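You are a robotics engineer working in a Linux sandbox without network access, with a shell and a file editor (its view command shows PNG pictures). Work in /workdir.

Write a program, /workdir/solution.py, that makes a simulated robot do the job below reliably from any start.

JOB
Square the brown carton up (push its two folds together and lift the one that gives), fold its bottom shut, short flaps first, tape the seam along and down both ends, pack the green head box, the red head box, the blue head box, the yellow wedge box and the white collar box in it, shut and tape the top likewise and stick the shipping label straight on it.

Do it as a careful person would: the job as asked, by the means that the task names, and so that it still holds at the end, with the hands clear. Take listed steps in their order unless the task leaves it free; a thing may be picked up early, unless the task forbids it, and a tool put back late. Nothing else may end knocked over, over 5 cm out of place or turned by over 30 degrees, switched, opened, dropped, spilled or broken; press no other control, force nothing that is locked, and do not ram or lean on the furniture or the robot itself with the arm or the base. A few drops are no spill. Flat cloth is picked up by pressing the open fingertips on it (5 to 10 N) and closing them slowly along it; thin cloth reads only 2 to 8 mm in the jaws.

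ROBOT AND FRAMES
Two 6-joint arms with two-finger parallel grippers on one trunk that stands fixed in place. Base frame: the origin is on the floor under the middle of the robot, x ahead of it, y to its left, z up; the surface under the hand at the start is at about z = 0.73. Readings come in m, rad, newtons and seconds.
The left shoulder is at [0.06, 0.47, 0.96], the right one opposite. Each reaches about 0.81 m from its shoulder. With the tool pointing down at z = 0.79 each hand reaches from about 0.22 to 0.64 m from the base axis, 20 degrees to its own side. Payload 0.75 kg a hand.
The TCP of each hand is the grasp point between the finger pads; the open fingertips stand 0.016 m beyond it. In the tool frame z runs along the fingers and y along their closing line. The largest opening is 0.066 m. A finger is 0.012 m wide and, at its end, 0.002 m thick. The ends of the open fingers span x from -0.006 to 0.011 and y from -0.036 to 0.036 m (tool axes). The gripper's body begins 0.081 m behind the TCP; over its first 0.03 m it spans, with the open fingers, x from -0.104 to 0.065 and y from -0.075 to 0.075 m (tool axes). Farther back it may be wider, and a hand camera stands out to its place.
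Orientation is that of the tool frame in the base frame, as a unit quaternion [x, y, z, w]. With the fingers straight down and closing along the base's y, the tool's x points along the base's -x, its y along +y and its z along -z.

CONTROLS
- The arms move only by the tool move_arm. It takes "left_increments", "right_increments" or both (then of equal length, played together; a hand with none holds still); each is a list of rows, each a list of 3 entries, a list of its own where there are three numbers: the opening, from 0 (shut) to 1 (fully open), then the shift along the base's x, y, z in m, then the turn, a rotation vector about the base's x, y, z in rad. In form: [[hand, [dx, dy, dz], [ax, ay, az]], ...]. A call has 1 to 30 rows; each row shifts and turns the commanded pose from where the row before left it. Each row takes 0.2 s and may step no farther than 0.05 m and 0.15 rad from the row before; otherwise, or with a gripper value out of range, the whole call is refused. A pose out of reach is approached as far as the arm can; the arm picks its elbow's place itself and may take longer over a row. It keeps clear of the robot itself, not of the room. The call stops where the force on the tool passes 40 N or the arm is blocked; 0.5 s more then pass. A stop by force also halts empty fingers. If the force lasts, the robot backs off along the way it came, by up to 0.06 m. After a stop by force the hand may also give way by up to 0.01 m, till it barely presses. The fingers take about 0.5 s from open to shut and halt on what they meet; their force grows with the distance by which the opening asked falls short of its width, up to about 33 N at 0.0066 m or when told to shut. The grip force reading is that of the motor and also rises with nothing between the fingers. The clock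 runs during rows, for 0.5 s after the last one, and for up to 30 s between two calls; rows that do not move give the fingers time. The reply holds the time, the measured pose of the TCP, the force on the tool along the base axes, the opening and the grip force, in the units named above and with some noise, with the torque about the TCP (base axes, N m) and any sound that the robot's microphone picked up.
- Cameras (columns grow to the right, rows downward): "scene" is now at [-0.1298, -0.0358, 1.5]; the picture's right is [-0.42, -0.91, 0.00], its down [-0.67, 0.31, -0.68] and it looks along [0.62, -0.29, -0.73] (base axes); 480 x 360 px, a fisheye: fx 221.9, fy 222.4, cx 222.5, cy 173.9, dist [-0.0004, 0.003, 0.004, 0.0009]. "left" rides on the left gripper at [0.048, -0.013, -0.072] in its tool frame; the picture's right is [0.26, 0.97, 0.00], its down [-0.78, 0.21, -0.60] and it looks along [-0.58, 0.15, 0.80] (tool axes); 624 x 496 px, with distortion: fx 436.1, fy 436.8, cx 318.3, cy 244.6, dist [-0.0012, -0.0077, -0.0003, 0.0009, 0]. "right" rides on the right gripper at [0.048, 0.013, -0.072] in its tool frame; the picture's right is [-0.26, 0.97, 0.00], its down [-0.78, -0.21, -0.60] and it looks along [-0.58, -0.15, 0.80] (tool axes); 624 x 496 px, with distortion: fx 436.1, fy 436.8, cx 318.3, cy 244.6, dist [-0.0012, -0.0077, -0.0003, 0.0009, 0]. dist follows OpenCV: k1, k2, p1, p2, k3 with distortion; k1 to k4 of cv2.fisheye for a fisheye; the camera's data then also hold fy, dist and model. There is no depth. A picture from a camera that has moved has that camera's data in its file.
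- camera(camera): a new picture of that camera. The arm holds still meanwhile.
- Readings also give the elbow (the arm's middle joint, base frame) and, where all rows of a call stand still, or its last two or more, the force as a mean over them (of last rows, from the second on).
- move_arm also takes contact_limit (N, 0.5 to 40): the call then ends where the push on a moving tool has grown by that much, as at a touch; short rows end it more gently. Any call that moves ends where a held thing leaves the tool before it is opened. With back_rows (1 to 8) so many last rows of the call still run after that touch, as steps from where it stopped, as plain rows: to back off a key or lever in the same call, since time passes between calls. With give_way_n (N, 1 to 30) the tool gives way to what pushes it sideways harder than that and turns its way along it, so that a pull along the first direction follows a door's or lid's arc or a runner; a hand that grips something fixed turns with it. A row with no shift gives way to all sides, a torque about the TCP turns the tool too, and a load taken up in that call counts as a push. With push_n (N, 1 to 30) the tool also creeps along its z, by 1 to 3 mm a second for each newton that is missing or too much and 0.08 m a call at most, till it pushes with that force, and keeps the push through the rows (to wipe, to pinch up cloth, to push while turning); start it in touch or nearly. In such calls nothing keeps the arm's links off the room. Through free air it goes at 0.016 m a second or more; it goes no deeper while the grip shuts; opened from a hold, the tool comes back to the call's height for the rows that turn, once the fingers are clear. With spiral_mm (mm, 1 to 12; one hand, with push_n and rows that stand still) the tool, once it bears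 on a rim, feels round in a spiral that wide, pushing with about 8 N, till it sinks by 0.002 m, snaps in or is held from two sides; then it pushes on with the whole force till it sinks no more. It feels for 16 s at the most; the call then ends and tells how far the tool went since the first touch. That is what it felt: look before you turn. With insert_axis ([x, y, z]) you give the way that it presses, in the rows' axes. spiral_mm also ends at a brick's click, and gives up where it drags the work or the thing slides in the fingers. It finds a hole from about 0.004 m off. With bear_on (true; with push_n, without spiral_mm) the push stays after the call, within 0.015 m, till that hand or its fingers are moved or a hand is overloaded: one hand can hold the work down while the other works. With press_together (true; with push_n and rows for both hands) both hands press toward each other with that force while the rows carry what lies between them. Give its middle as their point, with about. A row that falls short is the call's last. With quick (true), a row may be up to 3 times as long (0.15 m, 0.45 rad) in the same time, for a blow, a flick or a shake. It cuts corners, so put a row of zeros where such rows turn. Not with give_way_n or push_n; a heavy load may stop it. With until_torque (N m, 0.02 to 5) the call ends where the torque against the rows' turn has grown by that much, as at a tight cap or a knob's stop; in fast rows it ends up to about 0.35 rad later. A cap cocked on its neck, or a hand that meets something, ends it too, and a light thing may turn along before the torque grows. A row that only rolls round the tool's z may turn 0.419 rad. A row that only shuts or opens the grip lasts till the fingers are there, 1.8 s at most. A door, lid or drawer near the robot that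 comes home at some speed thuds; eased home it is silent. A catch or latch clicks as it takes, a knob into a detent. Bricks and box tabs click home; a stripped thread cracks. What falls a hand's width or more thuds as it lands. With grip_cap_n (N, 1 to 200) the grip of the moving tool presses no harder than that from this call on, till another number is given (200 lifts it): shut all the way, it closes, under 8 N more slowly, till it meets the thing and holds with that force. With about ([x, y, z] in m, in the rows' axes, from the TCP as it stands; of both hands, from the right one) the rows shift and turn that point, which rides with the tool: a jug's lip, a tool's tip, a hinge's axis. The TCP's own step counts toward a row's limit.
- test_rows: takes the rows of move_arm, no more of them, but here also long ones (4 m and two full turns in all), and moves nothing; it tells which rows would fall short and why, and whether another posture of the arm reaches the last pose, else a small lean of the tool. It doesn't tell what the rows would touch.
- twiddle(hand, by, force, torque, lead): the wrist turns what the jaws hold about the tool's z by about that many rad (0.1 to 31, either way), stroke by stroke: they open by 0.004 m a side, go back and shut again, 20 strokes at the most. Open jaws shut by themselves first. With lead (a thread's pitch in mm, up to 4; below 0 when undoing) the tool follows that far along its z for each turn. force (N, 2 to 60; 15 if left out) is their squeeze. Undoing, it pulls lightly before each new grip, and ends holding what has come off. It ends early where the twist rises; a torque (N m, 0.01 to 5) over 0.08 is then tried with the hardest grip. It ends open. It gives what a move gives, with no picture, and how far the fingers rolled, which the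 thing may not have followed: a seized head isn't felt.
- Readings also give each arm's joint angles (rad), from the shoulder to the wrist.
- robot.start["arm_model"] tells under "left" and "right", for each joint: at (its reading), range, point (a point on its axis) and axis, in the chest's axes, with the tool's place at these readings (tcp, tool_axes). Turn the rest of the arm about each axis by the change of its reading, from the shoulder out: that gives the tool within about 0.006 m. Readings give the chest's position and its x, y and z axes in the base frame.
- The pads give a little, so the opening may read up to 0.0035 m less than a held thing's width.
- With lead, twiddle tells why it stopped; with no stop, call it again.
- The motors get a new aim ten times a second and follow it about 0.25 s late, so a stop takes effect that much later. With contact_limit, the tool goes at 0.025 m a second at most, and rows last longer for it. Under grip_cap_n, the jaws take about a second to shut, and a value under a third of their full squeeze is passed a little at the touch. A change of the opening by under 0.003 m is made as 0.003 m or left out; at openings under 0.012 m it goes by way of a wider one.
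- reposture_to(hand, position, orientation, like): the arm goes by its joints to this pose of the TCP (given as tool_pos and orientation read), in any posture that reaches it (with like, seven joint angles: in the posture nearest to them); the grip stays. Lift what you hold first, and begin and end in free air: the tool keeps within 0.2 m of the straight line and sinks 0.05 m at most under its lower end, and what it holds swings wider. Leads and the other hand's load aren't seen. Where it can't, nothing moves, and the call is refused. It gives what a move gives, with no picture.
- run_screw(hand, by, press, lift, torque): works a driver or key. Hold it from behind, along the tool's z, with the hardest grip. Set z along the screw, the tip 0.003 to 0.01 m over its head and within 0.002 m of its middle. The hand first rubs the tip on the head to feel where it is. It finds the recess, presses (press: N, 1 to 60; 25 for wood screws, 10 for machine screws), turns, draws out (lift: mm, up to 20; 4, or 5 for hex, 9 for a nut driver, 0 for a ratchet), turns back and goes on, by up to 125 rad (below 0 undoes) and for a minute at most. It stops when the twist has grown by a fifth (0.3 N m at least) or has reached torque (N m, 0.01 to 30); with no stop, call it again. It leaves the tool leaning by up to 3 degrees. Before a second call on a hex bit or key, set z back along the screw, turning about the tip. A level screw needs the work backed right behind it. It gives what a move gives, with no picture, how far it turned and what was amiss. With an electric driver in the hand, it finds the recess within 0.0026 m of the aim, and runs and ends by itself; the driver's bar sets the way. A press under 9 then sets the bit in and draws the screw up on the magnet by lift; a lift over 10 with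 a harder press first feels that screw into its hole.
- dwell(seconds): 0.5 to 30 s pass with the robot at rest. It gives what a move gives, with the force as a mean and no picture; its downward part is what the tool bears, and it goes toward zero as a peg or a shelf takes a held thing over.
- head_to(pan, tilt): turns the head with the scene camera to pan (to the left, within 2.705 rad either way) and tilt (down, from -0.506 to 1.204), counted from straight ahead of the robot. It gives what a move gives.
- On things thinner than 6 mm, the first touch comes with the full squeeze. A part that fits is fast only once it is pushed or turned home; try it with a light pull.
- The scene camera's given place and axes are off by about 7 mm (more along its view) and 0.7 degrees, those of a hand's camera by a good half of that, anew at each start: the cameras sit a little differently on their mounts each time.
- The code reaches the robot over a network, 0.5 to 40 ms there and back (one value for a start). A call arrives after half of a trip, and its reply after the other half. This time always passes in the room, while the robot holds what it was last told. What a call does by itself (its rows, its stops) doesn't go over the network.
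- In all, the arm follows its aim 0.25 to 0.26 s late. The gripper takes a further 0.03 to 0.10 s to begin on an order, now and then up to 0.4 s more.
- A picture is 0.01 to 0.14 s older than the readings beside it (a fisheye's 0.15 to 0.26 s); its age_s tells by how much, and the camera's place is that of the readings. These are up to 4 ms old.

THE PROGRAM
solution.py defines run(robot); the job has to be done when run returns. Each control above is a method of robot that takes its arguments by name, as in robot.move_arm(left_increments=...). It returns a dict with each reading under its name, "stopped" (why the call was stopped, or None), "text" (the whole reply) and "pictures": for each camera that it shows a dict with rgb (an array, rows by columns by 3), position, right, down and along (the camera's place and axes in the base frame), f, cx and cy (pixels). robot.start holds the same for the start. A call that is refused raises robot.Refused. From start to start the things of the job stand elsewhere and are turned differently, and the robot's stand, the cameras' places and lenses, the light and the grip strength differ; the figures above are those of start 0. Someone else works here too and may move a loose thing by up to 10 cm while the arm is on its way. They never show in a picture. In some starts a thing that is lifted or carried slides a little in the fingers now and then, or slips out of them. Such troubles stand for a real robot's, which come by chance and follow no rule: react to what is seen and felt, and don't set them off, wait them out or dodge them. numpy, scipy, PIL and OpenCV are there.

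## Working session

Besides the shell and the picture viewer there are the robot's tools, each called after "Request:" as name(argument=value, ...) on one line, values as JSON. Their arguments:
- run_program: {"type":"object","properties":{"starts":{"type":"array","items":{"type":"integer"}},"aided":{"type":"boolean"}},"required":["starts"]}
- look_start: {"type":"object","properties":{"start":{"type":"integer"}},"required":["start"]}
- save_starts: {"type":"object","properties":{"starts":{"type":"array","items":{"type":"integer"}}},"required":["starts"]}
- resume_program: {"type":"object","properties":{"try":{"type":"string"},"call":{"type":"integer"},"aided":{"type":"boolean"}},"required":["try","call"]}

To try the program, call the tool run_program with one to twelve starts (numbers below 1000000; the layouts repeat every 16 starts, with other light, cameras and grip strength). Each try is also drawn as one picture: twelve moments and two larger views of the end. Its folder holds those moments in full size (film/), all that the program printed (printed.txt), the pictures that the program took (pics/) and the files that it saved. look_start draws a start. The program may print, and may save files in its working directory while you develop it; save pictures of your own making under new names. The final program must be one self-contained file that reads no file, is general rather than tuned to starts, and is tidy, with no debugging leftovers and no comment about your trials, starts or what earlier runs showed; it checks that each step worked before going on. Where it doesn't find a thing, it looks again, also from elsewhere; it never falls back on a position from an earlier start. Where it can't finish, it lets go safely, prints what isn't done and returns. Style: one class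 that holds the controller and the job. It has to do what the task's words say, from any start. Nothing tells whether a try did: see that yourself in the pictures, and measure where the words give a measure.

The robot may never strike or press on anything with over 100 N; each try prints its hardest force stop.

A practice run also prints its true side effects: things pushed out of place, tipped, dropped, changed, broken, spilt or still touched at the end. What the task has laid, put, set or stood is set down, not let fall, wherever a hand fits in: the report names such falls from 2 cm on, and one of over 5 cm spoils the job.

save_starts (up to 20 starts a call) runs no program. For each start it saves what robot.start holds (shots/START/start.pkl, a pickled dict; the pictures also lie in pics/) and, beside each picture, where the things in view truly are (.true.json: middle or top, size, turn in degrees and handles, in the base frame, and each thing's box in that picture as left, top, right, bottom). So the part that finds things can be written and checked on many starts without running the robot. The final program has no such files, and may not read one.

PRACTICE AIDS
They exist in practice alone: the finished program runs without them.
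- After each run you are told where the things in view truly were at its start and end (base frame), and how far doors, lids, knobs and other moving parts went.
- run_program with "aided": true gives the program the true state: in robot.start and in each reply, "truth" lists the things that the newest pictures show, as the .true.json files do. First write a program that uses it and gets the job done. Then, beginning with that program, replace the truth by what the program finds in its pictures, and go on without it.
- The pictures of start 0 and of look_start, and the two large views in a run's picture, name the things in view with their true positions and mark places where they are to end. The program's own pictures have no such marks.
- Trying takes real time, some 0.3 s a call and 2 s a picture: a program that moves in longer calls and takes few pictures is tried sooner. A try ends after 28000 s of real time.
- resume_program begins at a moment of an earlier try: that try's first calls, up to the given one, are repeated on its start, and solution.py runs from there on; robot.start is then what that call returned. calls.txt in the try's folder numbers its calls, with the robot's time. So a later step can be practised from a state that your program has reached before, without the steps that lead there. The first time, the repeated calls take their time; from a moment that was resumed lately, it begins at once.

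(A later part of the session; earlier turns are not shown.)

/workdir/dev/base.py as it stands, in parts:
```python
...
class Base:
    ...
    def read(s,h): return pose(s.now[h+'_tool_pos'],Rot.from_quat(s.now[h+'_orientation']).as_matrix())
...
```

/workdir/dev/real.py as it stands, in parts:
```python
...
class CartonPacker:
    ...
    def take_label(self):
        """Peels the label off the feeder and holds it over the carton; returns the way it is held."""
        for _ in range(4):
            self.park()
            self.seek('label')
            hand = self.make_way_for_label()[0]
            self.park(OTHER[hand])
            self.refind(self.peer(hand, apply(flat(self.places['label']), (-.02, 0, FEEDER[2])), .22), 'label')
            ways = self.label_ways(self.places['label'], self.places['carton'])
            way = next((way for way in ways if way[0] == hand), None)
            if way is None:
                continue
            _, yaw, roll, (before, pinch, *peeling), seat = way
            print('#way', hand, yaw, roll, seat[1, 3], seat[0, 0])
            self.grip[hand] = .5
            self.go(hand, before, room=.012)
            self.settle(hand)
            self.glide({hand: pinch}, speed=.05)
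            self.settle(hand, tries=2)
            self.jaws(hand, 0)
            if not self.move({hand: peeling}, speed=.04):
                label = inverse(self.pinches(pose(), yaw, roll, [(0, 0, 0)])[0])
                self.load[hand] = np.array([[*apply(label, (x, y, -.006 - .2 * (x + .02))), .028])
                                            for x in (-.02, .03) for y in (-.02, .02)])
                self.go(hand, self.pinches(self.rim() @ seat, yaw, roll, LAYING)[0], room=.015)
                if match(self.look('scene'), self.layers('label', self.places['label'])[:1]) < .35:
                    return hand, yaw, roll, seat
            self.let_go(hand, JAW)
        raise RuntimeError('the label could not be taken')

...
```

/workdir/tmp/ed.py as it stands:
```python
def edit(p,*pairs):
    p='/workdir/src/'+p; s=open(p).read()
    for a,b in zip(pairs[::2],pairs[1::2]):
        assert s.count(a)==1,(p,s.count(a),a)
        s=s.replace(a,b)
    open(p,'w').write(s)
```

```bash
cd /workdir; cat src/60_boxes.py src/70_square.py
```

```text
    # Finding everything.

    def park(self, *hands):
        for hand in hands or HANDS:
            if np.linalg.norm(difference(self.goal[hand], PARKED[hand])) > .02:
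                self.go(hand, PARKED[hand])

    def survey(self):
        """Finds the things, and learns from them how the arms and the cameras truly stand."""
        self.park()
        self.reply = self.robot.head_to(**HEAD)
        taken = [(self.look('scene'), self.reply)]
        for hand, (middle, directions) in SURVEY.items():
            for direction in directions:
                self.go(hand, eye_at(hand, [*middle, TABLE], .36, aim(*direction)))
                taken.append((self.look(hand), self.reply))
            self.park(hand)
        views, latest = [view for view, _ in taken], self.reply
        for camera in (*HANDS, 'scene'):
            self.mats[camera] = mat_colour([view for view in views if view['camera'] == camera])
        for view, self.reply in taken:
            self.classify(view)
        self.reply = latest
        for name in ('carton', *BOXES):
            place = next((place for view in views if (place := self.spot(view, name)) is not None), None)
            if place is not None:
                self.places[name] = place
        require('carton' in self.places, 'the carton is not to be seen')
        require(np.median(self.calibrate(views)) > 60, 'the cameras do not agree on where the things are')
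        self.headroom = .04
        view = self.look('scene')
        for name in TITLES:
            if name in self.places and self.refind(view, name):
                continue
            self.places[name] = self.spot(view, name)
            if self.places[name] is None:
                del self.places[name]
                self.seek(name)

    # The small boxes. A grip is the tool's pose in the axes of a box, from the middle of its underside.

    @staticmethod
    def approach(hand, place, grip, lean=0):
        """The poses from which a hand looks at a box, comes down on it and grips it."""
        grasp = flat(place) @ pose(UP * (.015 + .0003 * abs(lean)), rx(lean)) @ pose(-UP * .015) @ grip
        return [eye_at(hand, apply(flat(place), UP * .015), .2, grasp[:3, :3]), shifted(grasp, UP * .045), grasp]

    def grips(self, name, place, obstacles, shapes, least=0.):
        """The ways to take a box by its long sides, the best first; a shape is a tilt, a lean, a shift and a height."""
        found = []
        for hand, toward, (tilt, lean, shift, height) in product(HANDS, (0, 180), shapes):
            grip = turned(rz(toward)) @ pose((shift, 0, height), aim(0, tilt))
            ease = self.ease(hand, self.approach(hand, place, grip, lean), obstacles, BOXES[name][1] + .022)
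            if ease > least:
                flaws = abs(tilt - PACKING_TILT) / 500 + abs(lean) / 70 + abs(shift) * 4 + .15 * (hand == 'right')
                found.append((flaws - min(ease, .2), hand, grip, lean))
        return [way[1:] for way in sorted(found, key=lambda way: way[0])]

    def packing_grips(self, name, place, least=0.):
        shapes = [(PACKING_TILT, 0, 0, GRIP_HEIGHTS[name])]
        return self.grips(name, place, [*self.obstacles(name, 'carton'), OPEN_CARTON], shapes, least)

    def pick(self, name, choose):
        """Takes a box up from the table by the first of the ways that choose(place) gives; returns it or None."""
        length, width, height = BOXES[name]
        for _ in range(6):
            expected = self.places[name]
            way = next(iter(choose(expected)), None)
            if way is None:
                return None
            hand, grip, lean = way[:3]
            self.park(OTHER[hand])
            self.grip[hand] = 1.
            self.go(hand, self.approach(hand, expected, grip, lean)[0])
            if not self.refind(self.look(hand), name):
                self.seek(name)
                continue
            place = self.places[name]
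            place[2] = expected[2] + wrap(place[2] - expected[2], 180)
            if np.linalg.norm(place[:2] - expected[:2]) > .015 or abs(place[2] - expected[2]) > 12:
                continue
            _, above, grasp = self.approach(hand, place, grip, lean)
            self.grip[hand] = min((width + .024) / JAW, 1.)
            self.glide({hand: above})
            self.settle(hand, tries=2)
            if not self.move({hand: grasp}, speed=.08):
                self.settle(hand, tries=3)
                self.jaws(hand, 0)
                if abs(self.width(hand) - width) < .006:
                    self.weight[hand] = (apply(inverse(grip), UP * height / 2), BOX_WEIGHTS[name])
                    self.load[hand] = np.array([[*apply(inverse(grip), (x, 0, height / 2)), .025]
                                                for x in (.015 - length / 2, 0, length / 2 - .015)])
                    self.glide({hand: shifted(grasp, UP * .055)}, speed=.1)
                    return way
                self.jaws(hand, width + .024)
            self.glide({hand: above})
        raise RuntimeError(f'the {TITLES[name]} could not be picked up')

    def let_go(self, hand, opening):
        self.weight[hand], self.load[hand] = (TIP, 0.), np.zeros((0, 4))
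        self.jaws(hand, opening)

    def in_the_way(self, name):
        length, width, _ = BOXES[name]
        edge = [(x * length, y * width, 0) for x in (-.5, 0, .5) for y in (-.5, .5)]
        return distances(apply(flat(self.places[name]), edge), WORK_AREA).min() < 0

    def ways_aside(self, name, place):
        """Ways to take a box, each with the nearest free place from which it can be packed."""
        length, width, _ = BOXES[name]
        others = self.obstacles(name)
        spares = np.mgrid[.23:.6:.025, -.44:.46:.025, -180:180:30].reshape(3, -1).T
        along = np.column_stack([np.cos(np.radians(spares[:, 2])), np.sin(np.radians(spares[:, 2])), 0 * spares[:, 2]])
        spines = [spares * [1, 1, 0] + UP * (TABLE + .005) + along * (length - width) * k for k in (-.5, 0, .5)]
        spares = spares[np.all([(distances(points, others) > .055) & (distances(points, WORK_AREA) > .035)
                                for points in spines], axis=0)]
        spares = spares[np.argsort(np.hypot(*(spares - place)[:, :2].T) + np.abs(wrap(spares[:, 2] - place[2])) / 3000)]
        shapes = product((20, 0, 30, 40, 50, -15, -30), (0, -10, 10, -20, 20), (0, -.018), [.026])
        for hand, grip, lean in self.grips(name, place, self.obstacles(name, 'carton'), shapes)[:20]:
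            for spare in spares[np.linalg.norm(spares[:, :2] - SHOULDER[hand][:2], axis=1) < .7]:
                if (self.ease(hand, self.approach(hand, spare, grip), others, width + .022) > .1
                        and self.packing_grips(name, spare, .1)):
                    yield hand, grip, lean, spare
                    break

    def set_aside(self, name):
        """Moves a box to a better place; tells whether there was a way to."""
        way = self.pick(name, lambda place: self.ways_aside(name, place))
        if way is None:
            return False
        hand, grip, _, spare = way
        del self.places[name]
        down = flat(spare) @ grip
        self.go(hand, shifted(down, UP * .055), room=.012)
        self.glide({hand: shifted(down, UP * .012)}, speed=.1)
        self.settle(hand, within=.004, tries=1)
        self.glide({hand: shifted(down, -UP * .002)}, speed=.04)
        self.let_go(hand, BOXES[name][1] + .024)
        self.places[name] = spare
        self.glide({hand: shifted(down, UP * .06)})
        return True

    def clear_work_area(self):
        for _ in range(3):
            for name in sorted(BOXES, key=lambda name: -self.places[name][1]):
                if self.in_the_way(name) or not self.packing_grips(name, self.places[name], .02):
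                    self.set_aside(name)
            self.park()
            view = self.look('scene')
            for name in BOXES:
                self.refind(view, name)
            if not any(map(self.in_the_way, BOXES)):
                return
        raise RuntimeError('the work area could not be cleared')

    # Squaring the carton.

    @staticmethod
    def dragging(hand, point, start, end):
        """The path of a fingertip that stays on one point of the flat carton."""
        path = []
        for share in np.linspace(0, 1, 5):
            spot = apply(flat(start + share * (end - start)), point)
            reach = (spot - SHOULDER[hand])[:2]
            tilt = np.interp(np.linalg.norm(reach), (.3, .55), (-10, 11))
            path.append(tip_at(spot, aim(bearing(reach), tilt, bearing(reach))))
        return path

    def drag(self, points, start, end):
        paths = {hand: self.dragging(hand, point, start, end) for hand, point in points.items()}
        for hand in paths:
            self.grip[hand] = 0.
            self.go(hand, shifted(paths[hand][0], UP * .06), room=.02)
        self.glide({hand: path[0] for hand, path in paths.items()}, speed=.06)
        if not self.move({hand: self.goal[hand] for hand in paths}, wait=8, push_n=11):
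            self.move({hand: path[1:] for hand, path in paths.items()}, speed=.04, push_n=11)
        REP('dragged')
        self.glide({hand: shifted(self.goal[hand], UP * .07) for hand in paths}, speed=.1)
        self.places['carton'] = end

    def pulls(self, start):
        """Pulls of the right hand on the flat carton's left end, each with its cost and where the carton trails to."""
        ring = [(x, y, .005) for x in np.linspace(-.26, .11, 14) for y in (-.124, .124)]
        ring += [(x, y, .005) for x in (-.26, .11) for y in np.linspace(-.1, .1, 8)]
        others = self.obstacles('carton')[1:]
        for side, way, length in product((-.1, 0, .1), range(45, 181, 15), (.04, .08, .12)):
            point, step = np.array([.09, side, .011]), rz(way) @ X * length
            heading = start[2] + 1300 * abs(side) * np.cross(rz(start[2]) @ unit(point + X * .075), step)[2]
            end = np.r_[(apply(flat(start), point) + step - rz(heading) @ point)[:2], heading]
            swept = np.vstack([apply(flat(start + share * (end - start)), ring) for share in (.25, .5, .75, 1)])
            room = min(distances(swept, others).min(), swept[:, 0].min() - .135, .015)
            if self.ease('right', self.dragging('right', point, start, end), others) > 0:
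                yield np.linalg.norm((end - SQUARING) * (1, 1, .004)) - 10 * room, point, end

    def lay_out_carton(self):
        """Drags the flat carton to where both hands can square it."""
        for _ in range(8):
            self.seek('carton')
            place = self.places['carton']
            place[2] = 90 + wrap(place[2] - 90)
            if np.linalg.norm((place - SQUARING) / (.012, .015, 4)) < 1.2:
                return
            if self.ease('left', self.dragging('left', DRAG_POINTS['left'], place, SQUARING)) > .05:
                self.drag(DRAG_POINTS, place, SQUARING)
            else:
                _, point, end = min(self.pulls(place), key=lambda pull: pull[0])
                self.drag({'right': point}, place, end)
                self.park('right')
        raise RuntimeError('the flat carton could not be laid out')

    def backstop(self, tilt, out=0., lift=0., force=0):
        """The left fingertip on the table before the left fold, aimed into the carton so as to bear a force."""
        point = (LENGTH / 2 + .004 + out - .00075 * force, .00055 * force, lift + .0001 * force)
        return flat(self.places['carton']) @ tip_at(point, aim(180, tilt, -90))

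    def set_backstop(self, tilt):
        """Returns the table's height as the left fingertip feels it."""
        self.grip['left'] = 0.
        self.go('left', self.backstop(tilt, .02, .06))
        self.glide({'left': self.backstop(tilt, .012, .014)}, speed=.1)
        floor = -self.touch('left', self.backstop(tilt, .012)) - .003
        self.glide({'left': self.backstop(tilt, .012, floor)})
        return floor

    def push_folds(self):
        """Pushes the flat carton's folds together and lifts the right one as it gives."""
        base = flat(self.places['carton'])

        def finger(corner, lift, out=0.):
            point = (-LENGTH / 2 - WIDTH * cos(corner) - .004 - out, 0, WIDTH * (sin(corner) - sin(2)) + lift)
            return base @ tip_at(point, aim(0, 25, 90))

        floor = self.set_backstop(25)
        self.grip['right'] = 0.
        self.go('right', finger(2, .06, .012))
        self.glide({'right': finger(2, .014, .01)}, speed=.1)
        level = .003 - self.touch('right', finger(2, 0, .01))
        self.glide({'right': finger(2, level, .01)})
        self.settle('right', within=.0015, tries=2)
        REP('ready')
        for corner, force in PUSHES:
            if self.move({'left': self.backstop(25 if corner < 48 else 48, 0, floor, force),
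                          'right': finger(corner, level - .00008 * corner)},
                         speed=.04, turn=.3, push={'right': base[:3, 0] * force}):
                break
            REP(corner)
        else:
            self.glide({'right': [finger(corner, level) for corner in (70, 55, 40)]}, speed=.06)
        self.glide({'left': [self.backstop(48, .02, .01), self.backstop(48, .06, .07)],
                    'right': [shifted(self.goal['right'], step - base[:3, 0] * .05) for step in (0, UP * .08)]}, speed=.08)
        self.corner = 30.

    def overbend(self):
        """Bends the half-open carton well past square, so that it springs back to square."""
        base = flat(self.places['carton'])
        along = base[:3, 0]

        def fork(corner, lift=0., out=0.):
            """One finger behind the right fold, and the other's tip on the upper wall."""
            x = JAW - out - LENGTH / 2 - WIDTH * cos(corner) - BOARD * sin(corner)
            return base @ tip_at((x, 0, 2 * BOARD + WIDTH * sin(corner) + lift), aim(0, 13, 90), TIP + Y * JAW / 2)

        floor = self.set_backstop(48)
        self.grip['right'], self.contact['right'] = 1., TIP - Y * JAW / 2 - UP * .01
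        self.go('right', fork(self.corner, .05, .02))
        self.glide({'right': fork(self.corner, .003, .018)}, speed=.08)
        self.settle('right', within=.003, tries=1)
        for corner in (self.corner, *np.linspace(self.corner, 95, 5)[1:]):
            self.glide({'left': self.backstop(48, 0, floor, 8), 'right': fork(corner, .002)},
                       speed=.05, push={'right': along * 8})
            REP(round(corner))
        self.glide({'right': fork(97)}, speed=.04, push={'right': along * 4 - UP * 10})
        self.glide({'left': [self.backstop(48, .05, .01), self.backstop(48, .12, .1)]})
        REP('left gone')
        self.move({'right': [fork(corner) for corner in range(100, 136, 5)]}, speed=.05,
                  push={'right': along * 3 - UP * 8})
        REP('135')
        self.move({'right': fork(137)}, push={'right': along * 9 - UP * 21}, wait=5)
        REP('max')
        self.glide({'right': [fork(corner, .002) for corner in range(135, 89, -5)] + [fork(90, .05, .01)]}, speed=.06)
        self.contact['right'], self.corner = TIP, 84.
        self.glide({'right': fork(90, .07, .14)})

    def square(self):
        for _ in range(6):
            if self.corner < 12:
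                self.corner = 2.
                self.lay_out_carton()
                MARK('laid')
                self.push_folds()
            else:
                self.overbend()
            self.see_carton(doubt=.008, corner=30)
            MARK('opened')
            if abs(self.corner - 90) < 12:
                return
        raise RuntimeError('the carton could not be squared')
```

```bash
cd /workdir; cat src/75_flaps.py src/80_tape.py src/85_pack.py
```

```text
    # Moving the squared carton.

    def carry(self, to, turn=0, roll=30, depth=.068):
        """Takes the carton between two fingertips, turns it about the line between them and sets it down."""
        place = self.places['carton']
        start = pose(self.rim()[:3, 3] - UP * depth, rz(place[2]))
        corners = apply(inverse(start) @ self.carton_pose(place, self.corner),
                        np.vstack(carton_parts(self.corner, self.upper, self.lower)))

        def finger(hand, frame, angle, out=0.):
            s = SIDE[hand]
            return frame @ tip_at(X * s * (LENGTH / 2 + .0045 + out), aim(90 + 90 * s - yaw[hand], 82, -s * (roll + angle)))

        def hands(frame, angle, out=0.):
            return {hand: finger(hand, frame, angle, out) for hand in HANDS}

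        def squeeze(frame):
            return {hand: frame[:3, 0] * -10 * s for hand, s in SIDE.items()}

        yaw = dict.fromkeys(HANDS, 0)
        while yaw['left'] < 9 and clearance('left', solve('left', finger('left', start, 0, .03)), 0, FURNITURE) < .012:
            yaw['left'] += 1.5
        print('#yaw', yaw)
        paths, pushes = {hand: [] for hand in HANDS}, {hand: [] for hand in HANDS}
        for share in np.linspace(0, 1, 19):
            lowest = (corners @ rx(turn * share)[2]).min()
            end = flat(place + share * (to - place), TABLE - lowest + (.025 if share < 1 else -.004))
            for hand in HANDS:
                paths[hand].append(hands(end, turn * share)[hand])
                pushes[hand].append(squeeze(end)[hand])
        for hand, beside in hands(shifted(start, UP * .02), 0, .03).items():
            self.grip[hand] = 0.
            bend = max((1, -1), key=lambda bend: min(self.ease(hand, [beside, *paths[hand]], bend=bend), .12))
            self.go(hand, beside, bend=bend)
        self.glide(hands(start, 0, .008), speed=.1)
        self.settle(*HANDS)
        self.glide(hands(start, 0), speed=.03, push=squeeze(start), wait=1)
        REP('squeezed')
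        self.glide(paths, speed=.08, turn=.4, push=pushes)
        REP('down')
        self.glide(hands(end, turn, .03), speed=.05)
        self.glide(hands(shifted(end, UP * .06), turn, .04))
        self.places['carton'], self.lying = to.copy(), False
        if turn:
            self.corner, self.upper, self.lower = 180 - self.corner, self.lower[[2, 1, 0, 3]], self.upper[[2, 1, 0, 3]]
        require(self.see_carton() > .8, 'the carton did not come to stand')

    def nudge(self, to):
        """Pushes the upright carton along the table by an end wall."""
        place = self.places['carton']
        hand, shift = 'left' if to[1] < place[1] else 'right', to - place
        s = SIDE[hand]

        def behind(place, out=0.):
            return flat(place) @ tip_at((s * (LENGTH / 2 + out), 0, .05), aim(90 + 90 * s, 60))

        swerve = np.clip(wrap(bearing(shift) - (place[2] + to[2]) / 2, 180), -4, 4)
        track = [place]
        for share in np.linspace(0, 1, 11)[1:]:
            heading = place[2] + shift[2] * share + 6 * swerve * share * (1 - share)
            step = rz((heading + track[-1][2]) / 2)[:2, 0] * -s * np.hypot(*shift[:2]) / 10
            track.append(np.r_[track[-1][:2] + step, heading])
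        self.grip[hand] = 1.
        self.go(hand, behind(place, .03))
        self.settle(hand, within=.003, tries=2)
        self.glide({hand: [behind(place) for place in track]}, speed=.05, push={hand: flat(to)[:3, 0] * -s * 5})
        self.settle(hand, within=.004, tries=1)
        self.glide({hand: behind(track[-1], .03)}, speed=.1)
        self.places['carton'] = track[-1]
        require(self.see_carton() > .8, 'the carton is not where it was pushed')

    # The flaps. The left hand works on the left short flap and the near long one, the right hand on the others.

    def short_flap(self, hand, angle):
        """The pose of a fingertip on the outside of a short flap, and its force."""
        s, rim = SIDE[hand], self.rim()
        point = (s * (LENGTH / 2 + .002 - .03 * sin(angle) + .004 * cos(angle)), .022,
                 .03 * cos(angle) + .003 * sin(angle) - .004)
        force = rim[:3, :3] @ (-s * cos(angle), 0, -sin(angle)) * max(angle, 0) / 15
        return rim @ tip_at(point, aim(90 + 90 * s, np.interp(angle, (0, 90, 130), (35, 20, 0)), -90 * s)), force

    def long_flap(self, hand, angle):
        """The same for a long flap; while that is steep, its edge meets the side of the finger."""
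        s, rim = SIDE[hand], self.rim()
        point = (-s * np.interp(angle, (20, 50), (.035, 0)),
                 s * (WIDTH / 2 - .045 * sin(angle) + .006 * cos(angle) + .00045 * max(0, 30 - angle)),
                 .045 * cos(angle) + .004 * sin(angle))
        force = rim[:3, :3] @ (0, -s * cos(angle), -sin(angle)) * np.interp(angle, (-15, 20, 80, 90), (0, 3.5, 7, 14))
        toward = 180 if hand == 'left' else np.interp(angle, (50, 85), (0, 18))  # leaves the near flap room to swing
        return rim @ tip_at(point, aim(toward, np.interp(angle, (-60, 10), (32, 45)))), force

    def inside_flap(self, hand, angle):
        """The same for a fingertip that bends a long flap outward by an angle."""
        s, rim = SIDE[hand], self.rim()
        point = (0, s * (WIDTH / 2 + .002 + .047 * sin(angle) - .006 * cos(angle)), .047 * cos(angle) + .003 * sin(angle))
        force = rim[:3, :3] @ (0, s * cos(angle), -sin(angle)) * max(angle + 12, 0) / 12
        return rim @ tip_at(point, aim(90 + 90 * s, 32)), force

    def reach_flaps(self, finger, angles):
        for hand, angle in angles.items():
            self.grip[hand] = 0.
            self.go(hand, shifted(finger(hand, angle)[0], UP * .06), room=.015)
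        self.glide({hand: finger(hand, angle)[0] for hand, angle in angles.items()}, speed=.1)
        self.settle(*angles, within=.003, tries=2)

    def bend(self, finger, angles, settle=True):
        """Takes fingertips through lists of flap angles."""
        steps = {hand: [finger(hand, angle) for angle in course] for hand, course in angles.items()}
        self.glide({hand: [frame for frame, _ in course] for hand, course in steps.items()}, speed=.06,
                   push={hand: [force for _, force in course] for hand, course in steps.items()})
        if settle:
            self.settle(*angles, within=.005, tries=2)
        REP(str({h: round(a[-1]) for h, a in angles.items()}))

    def lift_off(self, *hands):
        self.glide({hand: shifted(self.goal[hand], UP * .06) for hand in hands}, speed=.1)

    def rest(self, seconds):
        self.reply = self.robot.dwell(seconds=seconds)

    def start_long_flaps(self, *hands):
        self.lift_off(*hands)
        self.see_carton(doubt=.008)
        outside = {hand: self.upper[1 + SIDE[hand]] - 15 for hand in hands}
        self.reach_flaps(self.long_flap, outside)
        self.bend(self.long_flap, {hand: np.linspace(angle, 20, 5) for hand, angle in outside.items()})

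    def shut_flaps(self, packed):
        """Creases the short flaps so far that they stay down, then the long ones over them.

        In the packed carton the left short flap has no room for that, and is held till a long flap lies over it.
        The empty carton is light, so the near long flap props it while the far one is folded.
        """
        free = ['right'] if packed else HANDS
        self.reach_flaps(self.short_flap, dict.fromkeys(HANDS, -20))
        for course in (0, 15, 30, 45), (60, 75, 90, 100):
            self.bend(self.short_flap, dict.fromkeys(HANDS, course))
        self.bend(self.short_flap, dict.fromkeys(free, range(110, 151, 10)))
        self.rest(20)
        self.bend(self.short_flap, dict.fromkeys(free, range(140, 79, -15)), settle=False)
        self.upper[[1, 3]] = 92
        self.start_long_flaps(*free)
        for hand in 'right', 'left':
            if hand not in free:
                self.start_long_flaps(hand)
            for course in (35, 50), (60, 75):
                self.bend(self.long_flap, {hand: course})
            self.bend(self.long_flap, {hand: [90]}, settle=False)
            self.upper[1 + SIDE[hand]] = 53
        self.rest(10)
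        self.bend(self.long_flap, dict.fromkeys(HANDS, (70, 45)), settle=False)
        self.glide({hand: [shifted(self.goal[hand], UP * .05 + self.rim()[:3, 0] * s * out) for out in (0, .1)]
                    for hand, s in SIDE.items()}, speed=.1)
        self.see_carton(doubt=.012)

    def splay(self):
        """Bends the long flaps outward, out of the way of the hand that packs."""
        self.reach_flaps(self.inside_flap, dict.fromkeys(HANDS, -18))
        for course in (0, 15), (25, 35), (45, 56):
            self.bend(self.inside_flap, dict.fromkeys(HANDS, course))
        self.rest(12)
        self.bend(self.inside_flap, dict.fromkeys(HANDS, (40, 20, 5)), settle=False)
        self.lift_off(*HANDS)
        self.upper[[0, 2]] = -34
        self.park()
        self.see_carton(doubt=.012)

    # Taping. The gun hangs nose down from the right hand and goes from right to left.

    def hold_gun(self, in_hand):
        self.in_hand, self.contact['right'] = in_hand, apply(in_hand, ROLLER)
        self.load['right'] = np.column_stack([apply(in_hand, GUN_BALLS[:, :3]), GUN_BALLS[:, 3]])
        self.weight['right'] = (apply(in_hand, (.1, .01, 0)), 5.)

    @staticmethod
    def gun_arc(place):
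        """The tool's poses as the gun, with its nose on the table, swings in the fingers till it leans on the hand."""
        gun = flat(place, TABLE + GUN_HEIGHT)
        nose, axes = apply(gun, (.24, 0, -GUN_HEIGHT)), (gun @ GUN_GRIP)[:3, :3]
        arm = apply(gun, GUN_GRIP[:3, 3]) - nose
        return [pose(nose + rotation(gun[:3, 1] * a) @ arm, axes) for a in np.linspace(0, math.radians(GUN_SWING + 4), 6)]

    def gun_place(self, place):
        """The place, turned a little about the grip if the wrist cannot turn that far."""
        trials = [np.r_[place[:2] + ((rz(place[2]) - rz(place[2] + turn)) @ GUN_GRIP[:3, 3])[:2], place[2] + turn]
                  for turn in (0, 4, -4, 8, -8, 12)]
        return max(trials, key=lambda trial: min(self.ease('right', self.gun_arc(trial)), .06))

    def take_gun(self):
        for _ in range(6):
            expected = self.places['gun']
            self.grip['right'] = 1.
            self.go('right', eye_at('right', apply(flat(expected), (.09, 0, GUN_HEIGHT)), .24, aim(expected[2])))
            if not self.refind(self.look('right'), 'gun'):
                self.seek('gun')
            if np.linalg.norm((self.places['gun'] - expected) / (.02, .02, 12)) > 1:
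                continue
            grasp, *arc = self.gun_arc(self.gun_place(self.places['gun']))
            self.grip['right'] = .7
            self.go('right', shifted(grasp, UP * .07))
            self.settle('right', tries=2)
            if not self.move({'right': grasp}, speed=.08):
                self.settle('right', tries=3)
                self.jaws('right', 0)
                if .017 < self.width('right') < .028:
                    self.hold_gun(GUN_HELD)
                    REP('gripped')
                    self.glide({'right': arc}, speed=.05)
                    REP('swung')
                    self.glide({'right': shifted(arc[-1], UP * .03)})
                    place = self.places.pop('gun')
                    self.gun_home = place if self.gun_home is None else self.gun_home
                    return
                self.jaws('right', .045)
            self.glide({'right': shifted(grasp, UP * .07)})
        raise RuntimeError('the tape gun could not be picked up')

    def lay_gun(self, place):
        place = self.gun_place(place)
        arc = self.gun_arc(place)[::-1]
        self.go('right', shifted(arc[0], UP * .03), room=.015)
        self.settle('right', within=.004, tries=1)
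        self.glide({'right': arc}, speed=.06)
        REP('laid')
        self.contact['right'] = TIP
        self.let_go('right', .05)
        self.places['gun'] = place
        self.glide({'right': shifted(arc[-1], UP * .07)})

    def see_gun(self, *cameras):
        """Measures how the gun sits in the hand."""
        def in_hand(x):
            return nudged(self.in_hand @ pose(GUN_GRIP[:3, 3]), x) @ pose(-GUN_GRIP[:3, 3])

        def model(x):
            return gun_layers(tool @ in_hand(x))

        views, tool = [self.look(camera) for camera in cameras], self.tool('right')
        x = search(views, model, np.zeros(6), (.015, 0, 0, 0, 0, 0), 3)
        self.hold_gun(in_hand(fit(views, model, x, (.01, .001, .001, .01, .005, .01))[0]))

    def roller(self, x, z, lean=0):
        """The tool's pose that has the roller on the seam's line; the gun's nose leans along the way."""
        axes = ry(-lean) @ np.column_stack([-UP, -X, Y])
        return self.rim() @ tip_at((x, 0, z), axes, ROLLER) @ inverse(self.in_hand)

    def roll(self, *stops, push=0 * UP, speed=.04, wait=0):
        """Takes the roller through stops; tells whether tape was heard to come off the roll."""
        before = self.sounds.count('rip')
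        self.glide({'right': [self.roller(*stop) for stop in stops]}, speed=speed, push={'right': push}, wait=wait)
        REP(f'{stops[-1]} {np.linalg.norm(push):.0f}')
        return self.sounds.count('rip') > before

    def dab(self, stop, way, forces=(9, 12, 14)):
        """Presses the roller on, harder each time, till the tape takes."""
        return any(self.roll(stop, push=way * force, speed=.03, wait=3) for force in forces)

    def tape(self):
        """Lays a strip up the right end, along the seam and down the left end.

        Returns 2 if it took everywhere in one piece, 1 if it took everywhere but broke, else 0.
        """
        rim = self.rim()
        along = rim[:3, 0]

        def both_flaps(z, x=.07):
            return rim @ tip_at((x, 0, z), aim(180, 45))

        def far_flap(z):
            return rim @ tip_at((.084, -.048, z), aim(139, 59))

        self.grip['left'] = 1.
        self.go('right', self.roller(-.155, .01, -8))
        self.go('left', both_flaps(.09))
        self.see_gun('scene')
        self.glide({'left': both_flaps(.07)})
        self.settle('left', tries=2)
        self.glide({'left': both_flaps(.004)}, speed=.04, push={'left': -UP * 16})
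        self.roll((-.142, 0, -8), (-.142, -.058, -8), speed=.08)
        self.settle('right')
        self.sounds = ''
        took = [any(self.dab((-.126, z, -6), along, (9, 12)) for z in (-.046, -.038))]
        took.append(any([self.dab((-.126, z, -6), along) for z in (-.028, -.014)]))
        self.roll((-.127, .008, -5), push=along * 4, speed=.03)
        self.roll((-.12, .026, -3), (-.084, .026, 2))
        self.settle('right')
        took.append(self.dab((-.084, .016, 2), -UP))
        took.append(self.roll((-.06, .016, 6), (-.01, .016, 6), push=-UP * 8))
        self.glide({'left': both_flaps(.03)}, speed=.04)
        self.grip['left'] = 0.
        self.glide({'left': [both_flaps(.04, .1), far_flap(.035)]})
        self.settle('left', tries=2)
        self.glide({'left': far_flap(.004)}, speed=.04, push={'left': -UP * 18})
        took.append(self.roll((.07, .016, 6), (.108, .016, 0), push=-UP * 8))
        self.roll((.122, .021, -18), (.133, .01, -38), (.136, -.02, -57))
        self.settle('right', within=.003)
        took.append(self.dab((.127, -.02, -57), -along))
        self.roll((.135, -.022, -57), (.135, -.038, -57))
        self.settle('right', within=.003, tries=2)
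        took.append(self.dab((.127, -.039, -57), -along))
        whole = all(took) * (2 - ('snap' in self.sounds))
        print('#took', took, whole)
        self.roll((.15, -.05, -45), (.15, .04, -20), (.12, .13, -10), speed=.05)
        self.glide({'left': far_flap(.06)})
        self.upper[:] = 90
        return whole

    # Packing.

    def stowing(self, hand, name):
        """The poses by which a hand takes a box down into the carton."""
        lane, lean, under = LANES[name]
        rim, side = self.rim(), np.sign(lean)
        edge = side * BOXES[name][1] / 2
        end = (rim @ pose((.01, lane - edge, under + .005 - HEIGHT), rx(lean))
               @ pose((0, edge, GRIP_HEIGHTS[name]), aim(90 + 90 * SIDE[hand], PACKING_TILT)))

        def over(height, tilt):
            return shifted(end, UP * (TABLE + height - end[2, 3]) - rim[:3, 1] * side * .015) @ turned(ry(-tilt))

        return [over(.205, 12), over(.13, 4), over(.08 + under, 0), shifted(end, UP * .012), end]

    def see_packed(self, hand, name):
        """Tells whether a box lies in its lane."""
        def model(place):
            return box_layers(name, place, TABLE + .007 + under)

        lane, _, under = LANES[name]
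        middle = apply(self.rim(), (.01, lane, under + .035 - HEIGHT))
        self.grip[hand] = 1.
        self.go(hand, eye_at(hand, middle, .26, self.rim()[:3, :3] @ aim(90 + 90 * SIDE[hand], -5)), room=.015)
        view, place = self.look(hand), np.r_[middle[:2], self.places['carton'][2]]
        place = search([view], model, place, (.012, .012, 9), 3)
        print('#packed', name, round(match(view, model(place)), 2), (apply(inverse(self.rim()), [*place[:2], 0])[:2] * 1000).round())
        return match(view, model(place)) > .5

    def pack(self, name):
        way = self.pick(name, lambda place: self.packing_grips(name, place))
        if way is None:
            require(self.set_aside(name), f'the {TITLES[name]} cannot be reached')
            way = self.pick(name, lambda place: self.packing_grips(name, place))
        hand = way[0]
        del self.places[name]
        above, *entry, end = self.stowing(hand, name)
        self.go(hand, above, room=.015)
        self.settle(hand, within=.003, tries=2)
        self.glide({hand: entry}, speed=.1)
        self.settle(hand, tries=2)
        REP('low')
        self.glide({hand: shifted(end, -UP * .002)}, speed=.04)
        self.let_go(hand, BOXES[name][1] + .008)
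        REP('open')
        self.glide({hand: [shifted(end, UP * .04), entry[0], above]}, speed=.1)
        require(self.see_packed(hand, name), f'the {TITLES[name]} is not to be seen in the carton')
        self.packed.append(name)
```

```bash
cd /workdir; cat mk.sh dev/h.py dev/x.py dev/dr.py solution.py p.sh q.sh v.sh z.sh tmp/ed.py; cat dev/dry.py | head -120
```

```text
#!/bin/bash
cat /workdir/src/*.py > /workdir/dev/real.py
"""development harness for the real program"""
import pickle, os, time, glob, traceback, numpy as np, cv2
import warnings; warnings.filterwarnings("ignore")
import real; from real import *
import harness
from harness import load
np.set_printoptions(precision=3,suppress=True,linewidth=200)
NAMES={'green':'green head box','red':'red head box','blue':'blue head box','yellow':'yellow wedge box','white':'white collar box','label':'shipping label','carton':'brown carton','gun':'red tape gun'}
f=lambda v,k=1000:' '.join(f'{x*k:.0f}' for x in v)
class Rec(harness.Rec):
    def __getattr__(s,name):
        fn=getattr(s.r,name)
        def call(**kw):
            r=fn(**kw); s.n+=1
            if 'truth' in r: s.truth=r['truth']
            pickle.dump((s.n,name,kw,r),s.f); s.f.flush()
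            if r.get('stopped') and 'contact_limit' not in kw: print(f'   [{s.n}] stopped:',r['stopped'][:110])
            for k in r:
                if 'out of reach' in k: print(f'   [{s.n}]',k[:10],'SHORT',str(r[k])[:90])
            if r.get('heard'): print(f'   [{s.n}] heard',r['heard'])
            return r
        return call
def true_place(R,k):
    t=R.T().get(NAMES[k])
    if t and k=='carton': print('   ',tcarton(R,R.J))
    if t: return np.r_[(t['handles'][0] if k=='gun' else t['centre'])[:2],t['yaw']+{'carton':180,'label':90}.get(k,0)]
def err(R,J,k):
    t=true_place(R,k); p=J.places.get(k)
    return '?' if t is None or p is None else f'{(p[0]-t[0])*1000:.0f},{(p[1]-t[1])*1000:.0f},{wrap(p[2]-t[2],180 if k in BOXES else 360):.0f}'
def tcarton(R,J):
    try: C,sh,fl=harness.true_carton(R)
    except Exception: return 'true?'
    x=C[:3,0]*np.sign(C[1,0]); hd=np.degrees(np.arctan2(x[1],x[0])); E=J.carton_pose(J.places['carton'],J.corner)
    up='b' if C[2,2]<0 else 't'; sh=90 if sh is None else sh
    tilt=np.degrees(np.arccos(min(1,np.abs(C[2,:3]).max())))
    return f"true({f(C[:3,3])} h{hd:.0f} c{sh:.0f} t{tilt:.0f}) {up}[{' '.join(f'{fl[w+up]:.0f}' if w+up in fl else '?' for w in ('brfl' if (C[:3,1]@rz(hd)[:,1])<0 else 'frbl'))}] err({f(E[:3,3]-C[:3,3])} h{J.places['carton'][2]-hd:.0f}) est c{J.corner:.0f} [{f(J.upper,1)}]"
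def show(view,layers,gain=1.3):
    im=np.clip(view['rgb'][...,::-1]*gain,0,255).astype(np.uint8).copy(); im[view['blind']>0]//=2; im[...,2][view['blind']>0]+=50
    for c,parts in layers:
        for poly,*_ in contours(view,view['pose'],parts,.02): cv2.polylines(im,[np.round(np.clip(poly,-9000,9000)*16).astype(np.int32)],True,(0,255,0),1,shift=4)
    return im
DRY=False
def begin(robot,run=None,n=None):
    R=Rec(robot); R.J=J=CartonPacker(R); t0=time.time()
    if run:
        p=sorted(glob.glob(f'/workdir/runs/{run}*/state_{n}.pkl'),key=len)[0]; J.__dict__.update(pickle.load(open(p,'rb'))); R.n=n
    def mark(name=''):
        pickle.dump({k:v for k,v in J.__dict__.items() if k!='robot' and not callable(v)},open(f'state_{R.n}.pkl','wb')); print(f'== {name} @{R.n} t={J.reply.get("time_s")} real={time.time()-t0:.0f}')
    def rep(tag='',hands=HANDS):
        print(R.n,tag,*[f"{h[0].upper()}({f(apply(J.tool(h),TIP))}) e({f(-J.miss(h)[:3])}) F({f(J.reply[h+'_wrist_force'],1)}) w{J.width(h)*1000:.0f}" for h in hands],'|',gunrep(R,J) if len(J.load['right'])>9 else tcarton(R,J))
    see=J.see_carton
    def see_carton(*a,**k):
        m=see(*a,**k); print(R.n,'see',f'{m:.2f}',tcarton(R,J)); return m
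    J.see_carton=see_carton
    seeg=J.see_gun
    def see_gun(*a):
        m=seeg(*a); print(R.n,'see gun',gunrep(R,J),'in hand',f(difference(GUN_GRIP,inverse(J.in_hand))[:3]),f(difference(GUN_GRIP,inverse(J.in_hand))[3:],57.3)); return m
    J.see_gun=see_gun
    ref=J.refind
    def refind(view,name):
        ok=ref(view,name)
        if view['camera']!='scene' or not ok or name=='carton': print(R.n,'refind',name,view['camera'],ok,f(J.places[name][:2]),round(J.places[name][2]),'err',err(R,J,name))
        return ok
    J.refind=refind
    if DRY:
        robot.bind(J); J.see_gun=J.see_carton=lambda *a,**k:1.; J.look=lambda c:None; J.refind=lambda v,n:True
        def touch(hand,expected,*a,**k): J.glide({hand:expected}); return 0.
        J.touch=touch
    real.REP=rep; real.MARK=mark
    return R,J,mark,rep
def gunrep(R,J):
    try: G=harness.true_gun(R,J.tool('right')@J.in_hand)
    except Exception: G=None
    if G is None: return 'gun?'
    W=J.rim()
    try: C=harness.true_carton(R)[0]; x=C[:3,0]*np.sign(C[1,0]); W=pose(C[:3,3]+UP*.048,rz(bearing(x)))
    except Exception: pass
    E=J.tool('right')@J.in_hand; g=inverse(W)@G
    return f"roller({f(apply(g,ROLLER))}) psi{np.degrees(np.arctan2(g[0,0],-g[2,0])):.0f} ax({f(g[:3,2],100)}) est-true({f(W[:3,:3].T@(apply(E,ROLLER)-apply(G,ROLLER)))}) held({f((inverse(G)@J.tool('right'))[:3,3])} a{f(difference(turned(aim(0)),inverse(G)@J.tool('right'))[3:],57.3)})"
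def boxes(R,J):
    for k in BOXES:
        t=R.T().get(NAMES[k])
        if t and t['centre'][0]<.42 and abs(t['centre'][1]+.075)<.12: print('    ',k,f(apply(inverse(J.rim()),t['centre'])),round(wrap(t['yaw']-J.places['carton'][2],180)),t['tilt'])
def ends(J):
    W=J.rim(); J.grip['left']=J.grip['right']=1
    J.go('left',eye_at('left',apply(W,(.11,0,-.02)),.2,W[:3,:3]@aim(180,25))); J.look('left')
    J.go('right',eye_at('right',apply(W,(-.11,0,-.02)),.2,W[:3,:3]@aim(0,25))); J.look('right')
from h import *
def run(robot):
    R,J,mark,rep=begin(robot,'086_start1',493)
    if 'Dry' in str(robot):
        J.see_label=lambda s:(1,np.zeros(3)); real.match=lambda *a:0
        if os.environ.get('S'): P=pickle.load(open('/workdir/tmp/layouts.pkl','rb'))[int(os.environ['S'])]; J.places.update(label=P['label'],gun=P['gun'])
    else:
        ways=J.label_ways; J.label_ways=lambda *a:(w for w in ways(*a) if w[0]=='right' and w[1]>=30)
        J.make_way_for_label=lambda:['right']
    J.stick_label(); t=R.T().get('shipping label'); print(t,t and f(apply(inverse(J.rim()),t['centre']))); J.peer('right',J.rim()[:3,3])
"""ideal-kinematics stand-in: python3 dev/dr.py [v]"""
import sys,re,os,io,contextlib; sys.dont_write_bytecode=True; sys.path.insert(0,'/workdir/dev')
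import h; from h import *
class Dry:
    class Refused(Exception): pass
    def __init__(s): s.start=s.state=pickle.load(open('/workdir/shots/0/start.pkl','rb')); s.worst={}; s.t=0; s.last=.022
    def bind(s,J): s.J=J; s.state=dict(J.reply,heard='rip'); s.cmd=dict(J.sent); s.state.pop('truth',None)
    def q(s,h): return np.delete(np.array(s.state[h+'_joint angles']),2)
    def put(s,h,T,q):
        J=s.J; s.state=dict(s.state); s.cmd[h]=T
        q2=q-(J.order(h,q)-q+J.error(h,q)); T=forward(h,q2)@inverse(forward(h,q))@T
        s.state[h+'_tool_pos']=T[:3,3]; s.state[h+'_orientation']=Rotation.from_matrix(T[:3,:3]).as_quat(); s.state[h+'_joint angles']=np.insert(q2,2,0); s.state['stopped']=None; s.state['text']=''; s.state['time_s']=round(s.t)
    def move_arm(s,**kw):
        s.t+=.5+.2*max(len(kw.get(h+'_increments',[])) for h in HANDS)
        where='/'.join(f'{f.name}:{f.lineno}' for f in traceback.extract_stack() if 'real' in f.filename and f.name not in('play','move','glide','send'))
        for h in HANDS:
            for i,(g,d,a) in enumerate(kw.get(h+'_increments',[])):
                assert np.linalg.norm(d)<=.05 and np.linalg.norm(a)<=.15 and 0<=g<=1,(g,d,a)
                T=moved(s.cmd[h],np.r_[d,a]); q0=s.q(h); q=solve(h,T,q0)
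                assert q is not None and margin(q)>-.05,('DRY out of reach',where,h,i,T[:3,3],None if q is None else np.degrees(q).round())
                m=min(margin(q),abs(q[4])-.1)
                if m<.1 and m<s.worst.get((where,h),(9,))[0]: s.worst[where,h]=(round(m,2),np.degrees(q).round())
                if np.abs(q-q0).max()>.6: print('DRY jump',where,h,np.degrees(q0).round(),np.degrees(q).round())
                s.put(h,T,q); s.state[h+'_width']=max(g*.066,s.between(h) if g==0 else 0)
        return s.state
    def between(s,h):
        J=s.J; p=s.cmd[h][:3,3]
        if len(J.load[h]): return s.last
        for k,q in J.places.items():
            if k in BOXES and np.linalg.norm(p-np.r_[q[:2],.75])<.035: s.last=BOXES[k][1]; return s.last
            if k=='gun' and np.linalg.norm(p-np.r_[q[:2],.755])<.07: s.last=.022; return .022
        return 0
    def reposture_to(s,hand,position,orientation,like):
        T=pose(position,Rotation.from_quat(orientation).as_matrix()); s.put(hand,T,solve(hand,T,np.delete(like,2))); return s.state
    def dwell(s,**kw): s.t+=kw['seconds']; return s.state
    def head_to(s,**kw): return s.state
if __name__=='__main__':
    os.makedirs('/tmp/dry',exist_ok=True); os.chdir('/tmp/dry'); h.DRY=True; import x
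    D=Dry(); b=io.StringIO()
    try:
        with contextlib.redirect_stdout(b): x.run(D)
        print('dry ok',D.t)
    finally:
        print('\n'.join(l for l in b.getvalue().split('\n') if 'DRY' in l or l.startswith('#') or len(sys.argv)>1))
        for k,v in D.worst.items(): print('tight',*k,*v)
import sys; sys.dont_write_bytecode=True; sys.path.insert(0,'/workdir/dev')
def run(robot):
    import shutil,traceback; shutil.copy('/workdir/dev/x.py','x.py')
    import x
    try: x.run(robot)
    except Exception as e: print('FAILED',repr(e)[:300],[f'{f.name}:{f.lineno}' for f in traceback.extract_tb(e.__traceback__)][1:])
    finally: print(' '*1500+'.')
#!/bin/bash
R=$(ls -d /workdir/runs/${RUN}* | tail -1); echo $R $(date +%T); grep -v '^          ' $R/printed.txt | grep -v 'changed by as much as was asked' | cut -c1-${W:-220}
#!/bin/bash
W=260 /workdir/p.sh | sed 's/L([^R]*R(/R(/; s/ held(.*//' | grep -v '^#' | tail -${1:-40}
#!/bin/bash
# v.sh cols scale [first [count]] : montage of the newest run's pictures
rm -f /workdir/tmp/a.png; R=$(ls -d /workdir/runs/${RUN}* | tail -1); F=($(ls $R/pics/*.png | grep -v '/000_' | grep -E "${ONLY:-.}"))
python3 /workdir/mont.py /workdir/tmp/a.png $1 $2 rot ${F[@]:${3:-0}:${4:-99}}
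#!/bin/bash
# z.sh x y w h scale [first [count]] : zoomed crops of the newest run's scene pictures
R=$(ls -d /workdir/runs/${RUN}* | tail -1); F=($(ls $R/pics/*.png | grep -v '/000_' | grep -E "${ONLY:-scene}"))
python3 - $1 $2 $3 $4 $5 ${F[@]:${6:-0}:${7:-99}} <<'P'
import sys,cv2,numpy as np,os
x,y,w,h=map(int,sys.argv[1:5]); s=float(sys.argv[5]); o=[]
for f in sys.argv[6:]:
    im=cv2.imread(f)
    if 'scene' not in f: im=im[::-1,::-1]
    im=cv2.resize(im[y:y+h,x:x+w],None,fx=s,fy=s,interpolation=cv2.INTER_CUBIC); im=np.clip(im*min(2.2,max(1,235/np.percentile(im,99))),0,255).astype(np.uint8)
    cv2.putText(im,os.path.basename(f)[:3],(3,14),0,.5,(0,255,255)); o.append(im)
c=max(1,min(len(o),int(1400//(w*s)))); o+=[o[0]*0]*(-len(o)%c)
cv2.imwrite('/workdir/tmp/a.png',np.vstack([np.hstack(o[i:i+c]) for i in range(0,len(o),c)]))
P
def edit(p,*pairs):
    p='/workdir/src/'+p; s=open(p).read()
    for a,b in zip(pairs[::2],pairs[1::2]):
        assert s.count(a)==1,(p,s.count(a),a)
        s=s.replace(a,b)
    open(p,'w').write(s)
"""ideal-kinematics stand-in for the robot: python3 dev/dry.py  (uses the restore(...) in x.py)"""
import sys,re,os,copy; sys.dont_write_bytecode=True; sys.path.insert(0,'/workdir/dev')
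from base import *
import harness
class Dry:
    class Refused(Exception): pass
    def __init__(s,run,n):
        import pickle,glob
        st=pickle.load(open(glob.glob(f'/workdir/runs/{run}*/state_{n}.pkl')[0],'rb')); s.state=dict(st['now']); s.cmd=dict(st['sent']); s.pics={}
        for k,name,kw,r in harness.load(run):
            if k<=n:
                s.pics.update(r.get('pictures') or {})
                if 'truth' in r: s.state['truth']=r['truth']
        s.start=s.state
    def q(s,h): return np.delete(np.array(s.state[h+'_joint angles']),2)
    def put(s,h,T,q):
        s.state=dict(s.state); s.cmd[h]=T; s.state[h+'_tool_pos']=T[:3,3]; s.state[h+'_orientation']=Rot.from_matrix(T[:3,:3]).as_quat(); s.state[h+'_joint angles']=np.insert(q,2,0); s.state['stopped']=None; s.state['text']=''
    def move_arm(s,**kw):
        for h in HANDS:
            for i,(g,d,a) in enumerate(kw.get(h+'_increments',[])):
                assert np.linalg.norm(d)<=.05 and np.linalg.norm(a)<=.15,(d,a)
                T=pose(s.cmd[h][:3,3]+d,expm(a)@s.cmd[h][:3,:3]); q0=s.q(h); q=ik(h,T,q0,np.sign(q0[4]))
                assert margin(q)>0,('DRY out of reach',h,i,T[:3,3],None if q is None else np.degrees(q).round())
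                if np.abs(q-q0).max()>.6: print('DRY jump',h,np.degrees(q0).round(),np.degrees(q).round())
                s.put(h,T,q); s.state[h+'_width']=g*.066
        return s.state
    def reposture_to(s,hand,position,orientation,like):
        T=pose(position,Rot.from_quat(orientation).as_matrix()); s.put(hand,T,ik(hand,T,np.delete(like,2))); return s.state
    def camera(s,camera): return dict(s.state,text='',pictures={camera:dict(s.pics.get(camera) or dict(position=np.zeros(3),right=[1,0,0],down=[0,1,0],along=[0,0,1]))})
    def dwell(s,**kw): return s.state
    def head_to(s,**kw): return s.state
if __name__=='__main__':
    run,n=re.search(r"restore\(J,'(\w+)',(\d+)\)",open('/workdir/dev/x.py').read()).groups()
    os.makedirs('/tmp/dry',exist_ok=True); os.chdir('/tmp/dry'); import x,io,contextlib
    b=io.StringIO()
    try:
        with contextlib.redirect_stdout(b): x.run(Dry(run,int(n)))
        print('dry ok')
    finally: print('\n'.join(l for l in b.getvalue().split('\n') if 'DRY' in l or l.startswith('#') or len(sys.argv)>1))
```

```bash
cd /workdir/tmp; python3 - <<'E'
from ed import edit
edit('90_label.py',"-.006 - .2 * (x + .02))), .028])\n","-.006 - .2 * (x + .02))), .028]\n")
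E
cd ..; ./mk.sh; python3 -c "import ast;ast.parse(open('dev/real.py').read())"; for s in 0 1 2 3 4 5 6 7 8 9 10 11 12 13 14 15; do echo "== $s"; S=$s timeout 200 python3 dev/dr.py 2>&1 | tail -5 | cut -c1-200; done
```

```text
== 0
dry ok 67.89999999999999
#way right 0 -90 -0.034 1.0
== 1
    require(margin(end) > 0, f'the {hand} hand cannot reach {goal[:3, 3].round(2)}')
    ~~~~~~~^^^^^^^^^^^^^^^^^^^^^^^^^^^^^^^^^^^^^^^^^^^^^^^^^^^^^^^^^^^^^^^^^^^^^^^^^
  File "/workdir/dev/real.py", line 568, in require
    raise RuntimeError(failure)
RuntimeError: the left hand cannot reach [ 0.28 -0.23  0.88]
== 2
    require(margin(end) > 0, f'the {hand} hand cannot reach {goal[:3, 3].round(2)}')
    ~~~~~~~^^^^^^^^^^^^^^^^^^^^^^^^^^^^^^^^^^^^^^^^^^^^^^^^^^^^^^^^^^^^^^^^^^^^^^^^^
  File "/workdir/dev/real.py", line 568, in require
    raise RuntimeError(failure)
RuntimeError: the left hand cannot reach [ 0.28 -0.23  0.88]
== 3
    require(margin(end) > 0, f'the {hand} hand cannot reach {goal[:3, 3].round(2)}')
    ~~~~~~~^^^^^^^^^^^^^^^^^^^^^^^^^^^^^^^^^^^^^^^^^^^^^^^^^^^^^^^^^^^^^^^^^^^^^^^^^
  File "/workdir/dev/real.py", line 568, in require
    raise RuntimeError(failure)
RuntimeError: the left hand cannot reach [ 0.28 -0.23  0.88]
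== 4
    r=fn(**kw); s.n+=1
  File "/workdir/dev/dr.py", line 20, in move_arm
    assert q is not None and margin(q)>-.05,('DRY out of reach',where,h,i,T[:3,3],None if q is None else np.degrees(q).round())
           ^^^^^^^^^^^^^^^^^^^^^^^^^^^^^^^^
AssertionError: ('DRY out of reach', 'stick_label:1753/lay_label:1734/take_label:1707/make_way_for_label:1688/nudge:1366', 'left', 17, array([ 0.324, -0.256,  0.822]), array([ 67.,  75.,  28.,  36.,  
== 5
    r=fn(**kw); s.n+=1
  File "/workdir/dev/dr.py", line 20, in move_arm
    assert q is not None and margin(q)>-.05,('DRY out of reach',where,h,i,T[:3,3],None if q is None else np.degrees(q).round())
           ^^^^^^^^^^^^^^^^^^^^^^^^^^^^^^^^
AssertionError: ('DRY out of reach', 'stick_label:1753/lay_label:1734/take_label:1707/make_way_for_label:1688/nudge:1366', 'left', 17, array([ 0.324, -0.256,  0.822]), array([ 67.,  75.,  28.,  36.,  
== 6
dry ok 65.5
#way right 20 -90 -0.034 1.0
== 7
dry ok 67.3
#way right -20 -90 -0.034 1.0
== 8
    r=fn(**kw); s.n+=1
  File "/workdir/dev/dr.py", line 20, in move_arm
    assert q is not None and margin(q)>-.05,('DRY out of reach',where,h,i,T[:3,3],None if q is None else np.degrees(q).round())
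           ^^^^^^^^^^^^^^^^^^^^^^^^^^^^^^^^
AssertionError: ('DRY out of reach', 'stick_label:1753/lay_label:1734/take_label:1707/make_way_for_label:1688/nudge:1366', 'left', 17, array([ 0.324, -0.256,  0.822]), array([ 67.,  75.,  28.,  36.,  
== 9
dry ok 67.1
#way right -10 -90 -0.034 1.0
== 10
    require(margin(end) > 0, f'the {hand} hand cannot reach {goal[:3, 3].round(2)}')
    ~~~~~~~^^^^^^^^^^^^^^^^^^^^^^^^^^^^^^^^^^^^^^^^^^^^^^^^^^^^^^^^^^^^^^^^^^^^^^^^^
  File "/workdir/dev/real.py", line 568, in require
    raise RuntimeError(failure)
RuntimeError: the left hand cannot reach [ 0.34 -0.22  0.88]
== 11
dry ok 67.1
#way right -10 -90 -0.034 1.0
== 12
dry ok 67.89999999999999
#way right 0 -90 -0.034 1.0
== 13
dry ok 68.9
#way right 10 -90 -0.034 1.0
== 14
dry ok 67.1
#way right -10 -90 -0.034 1.0
== 15
dry ok 69.1
#way right 10 90 -0.034 1.0
```

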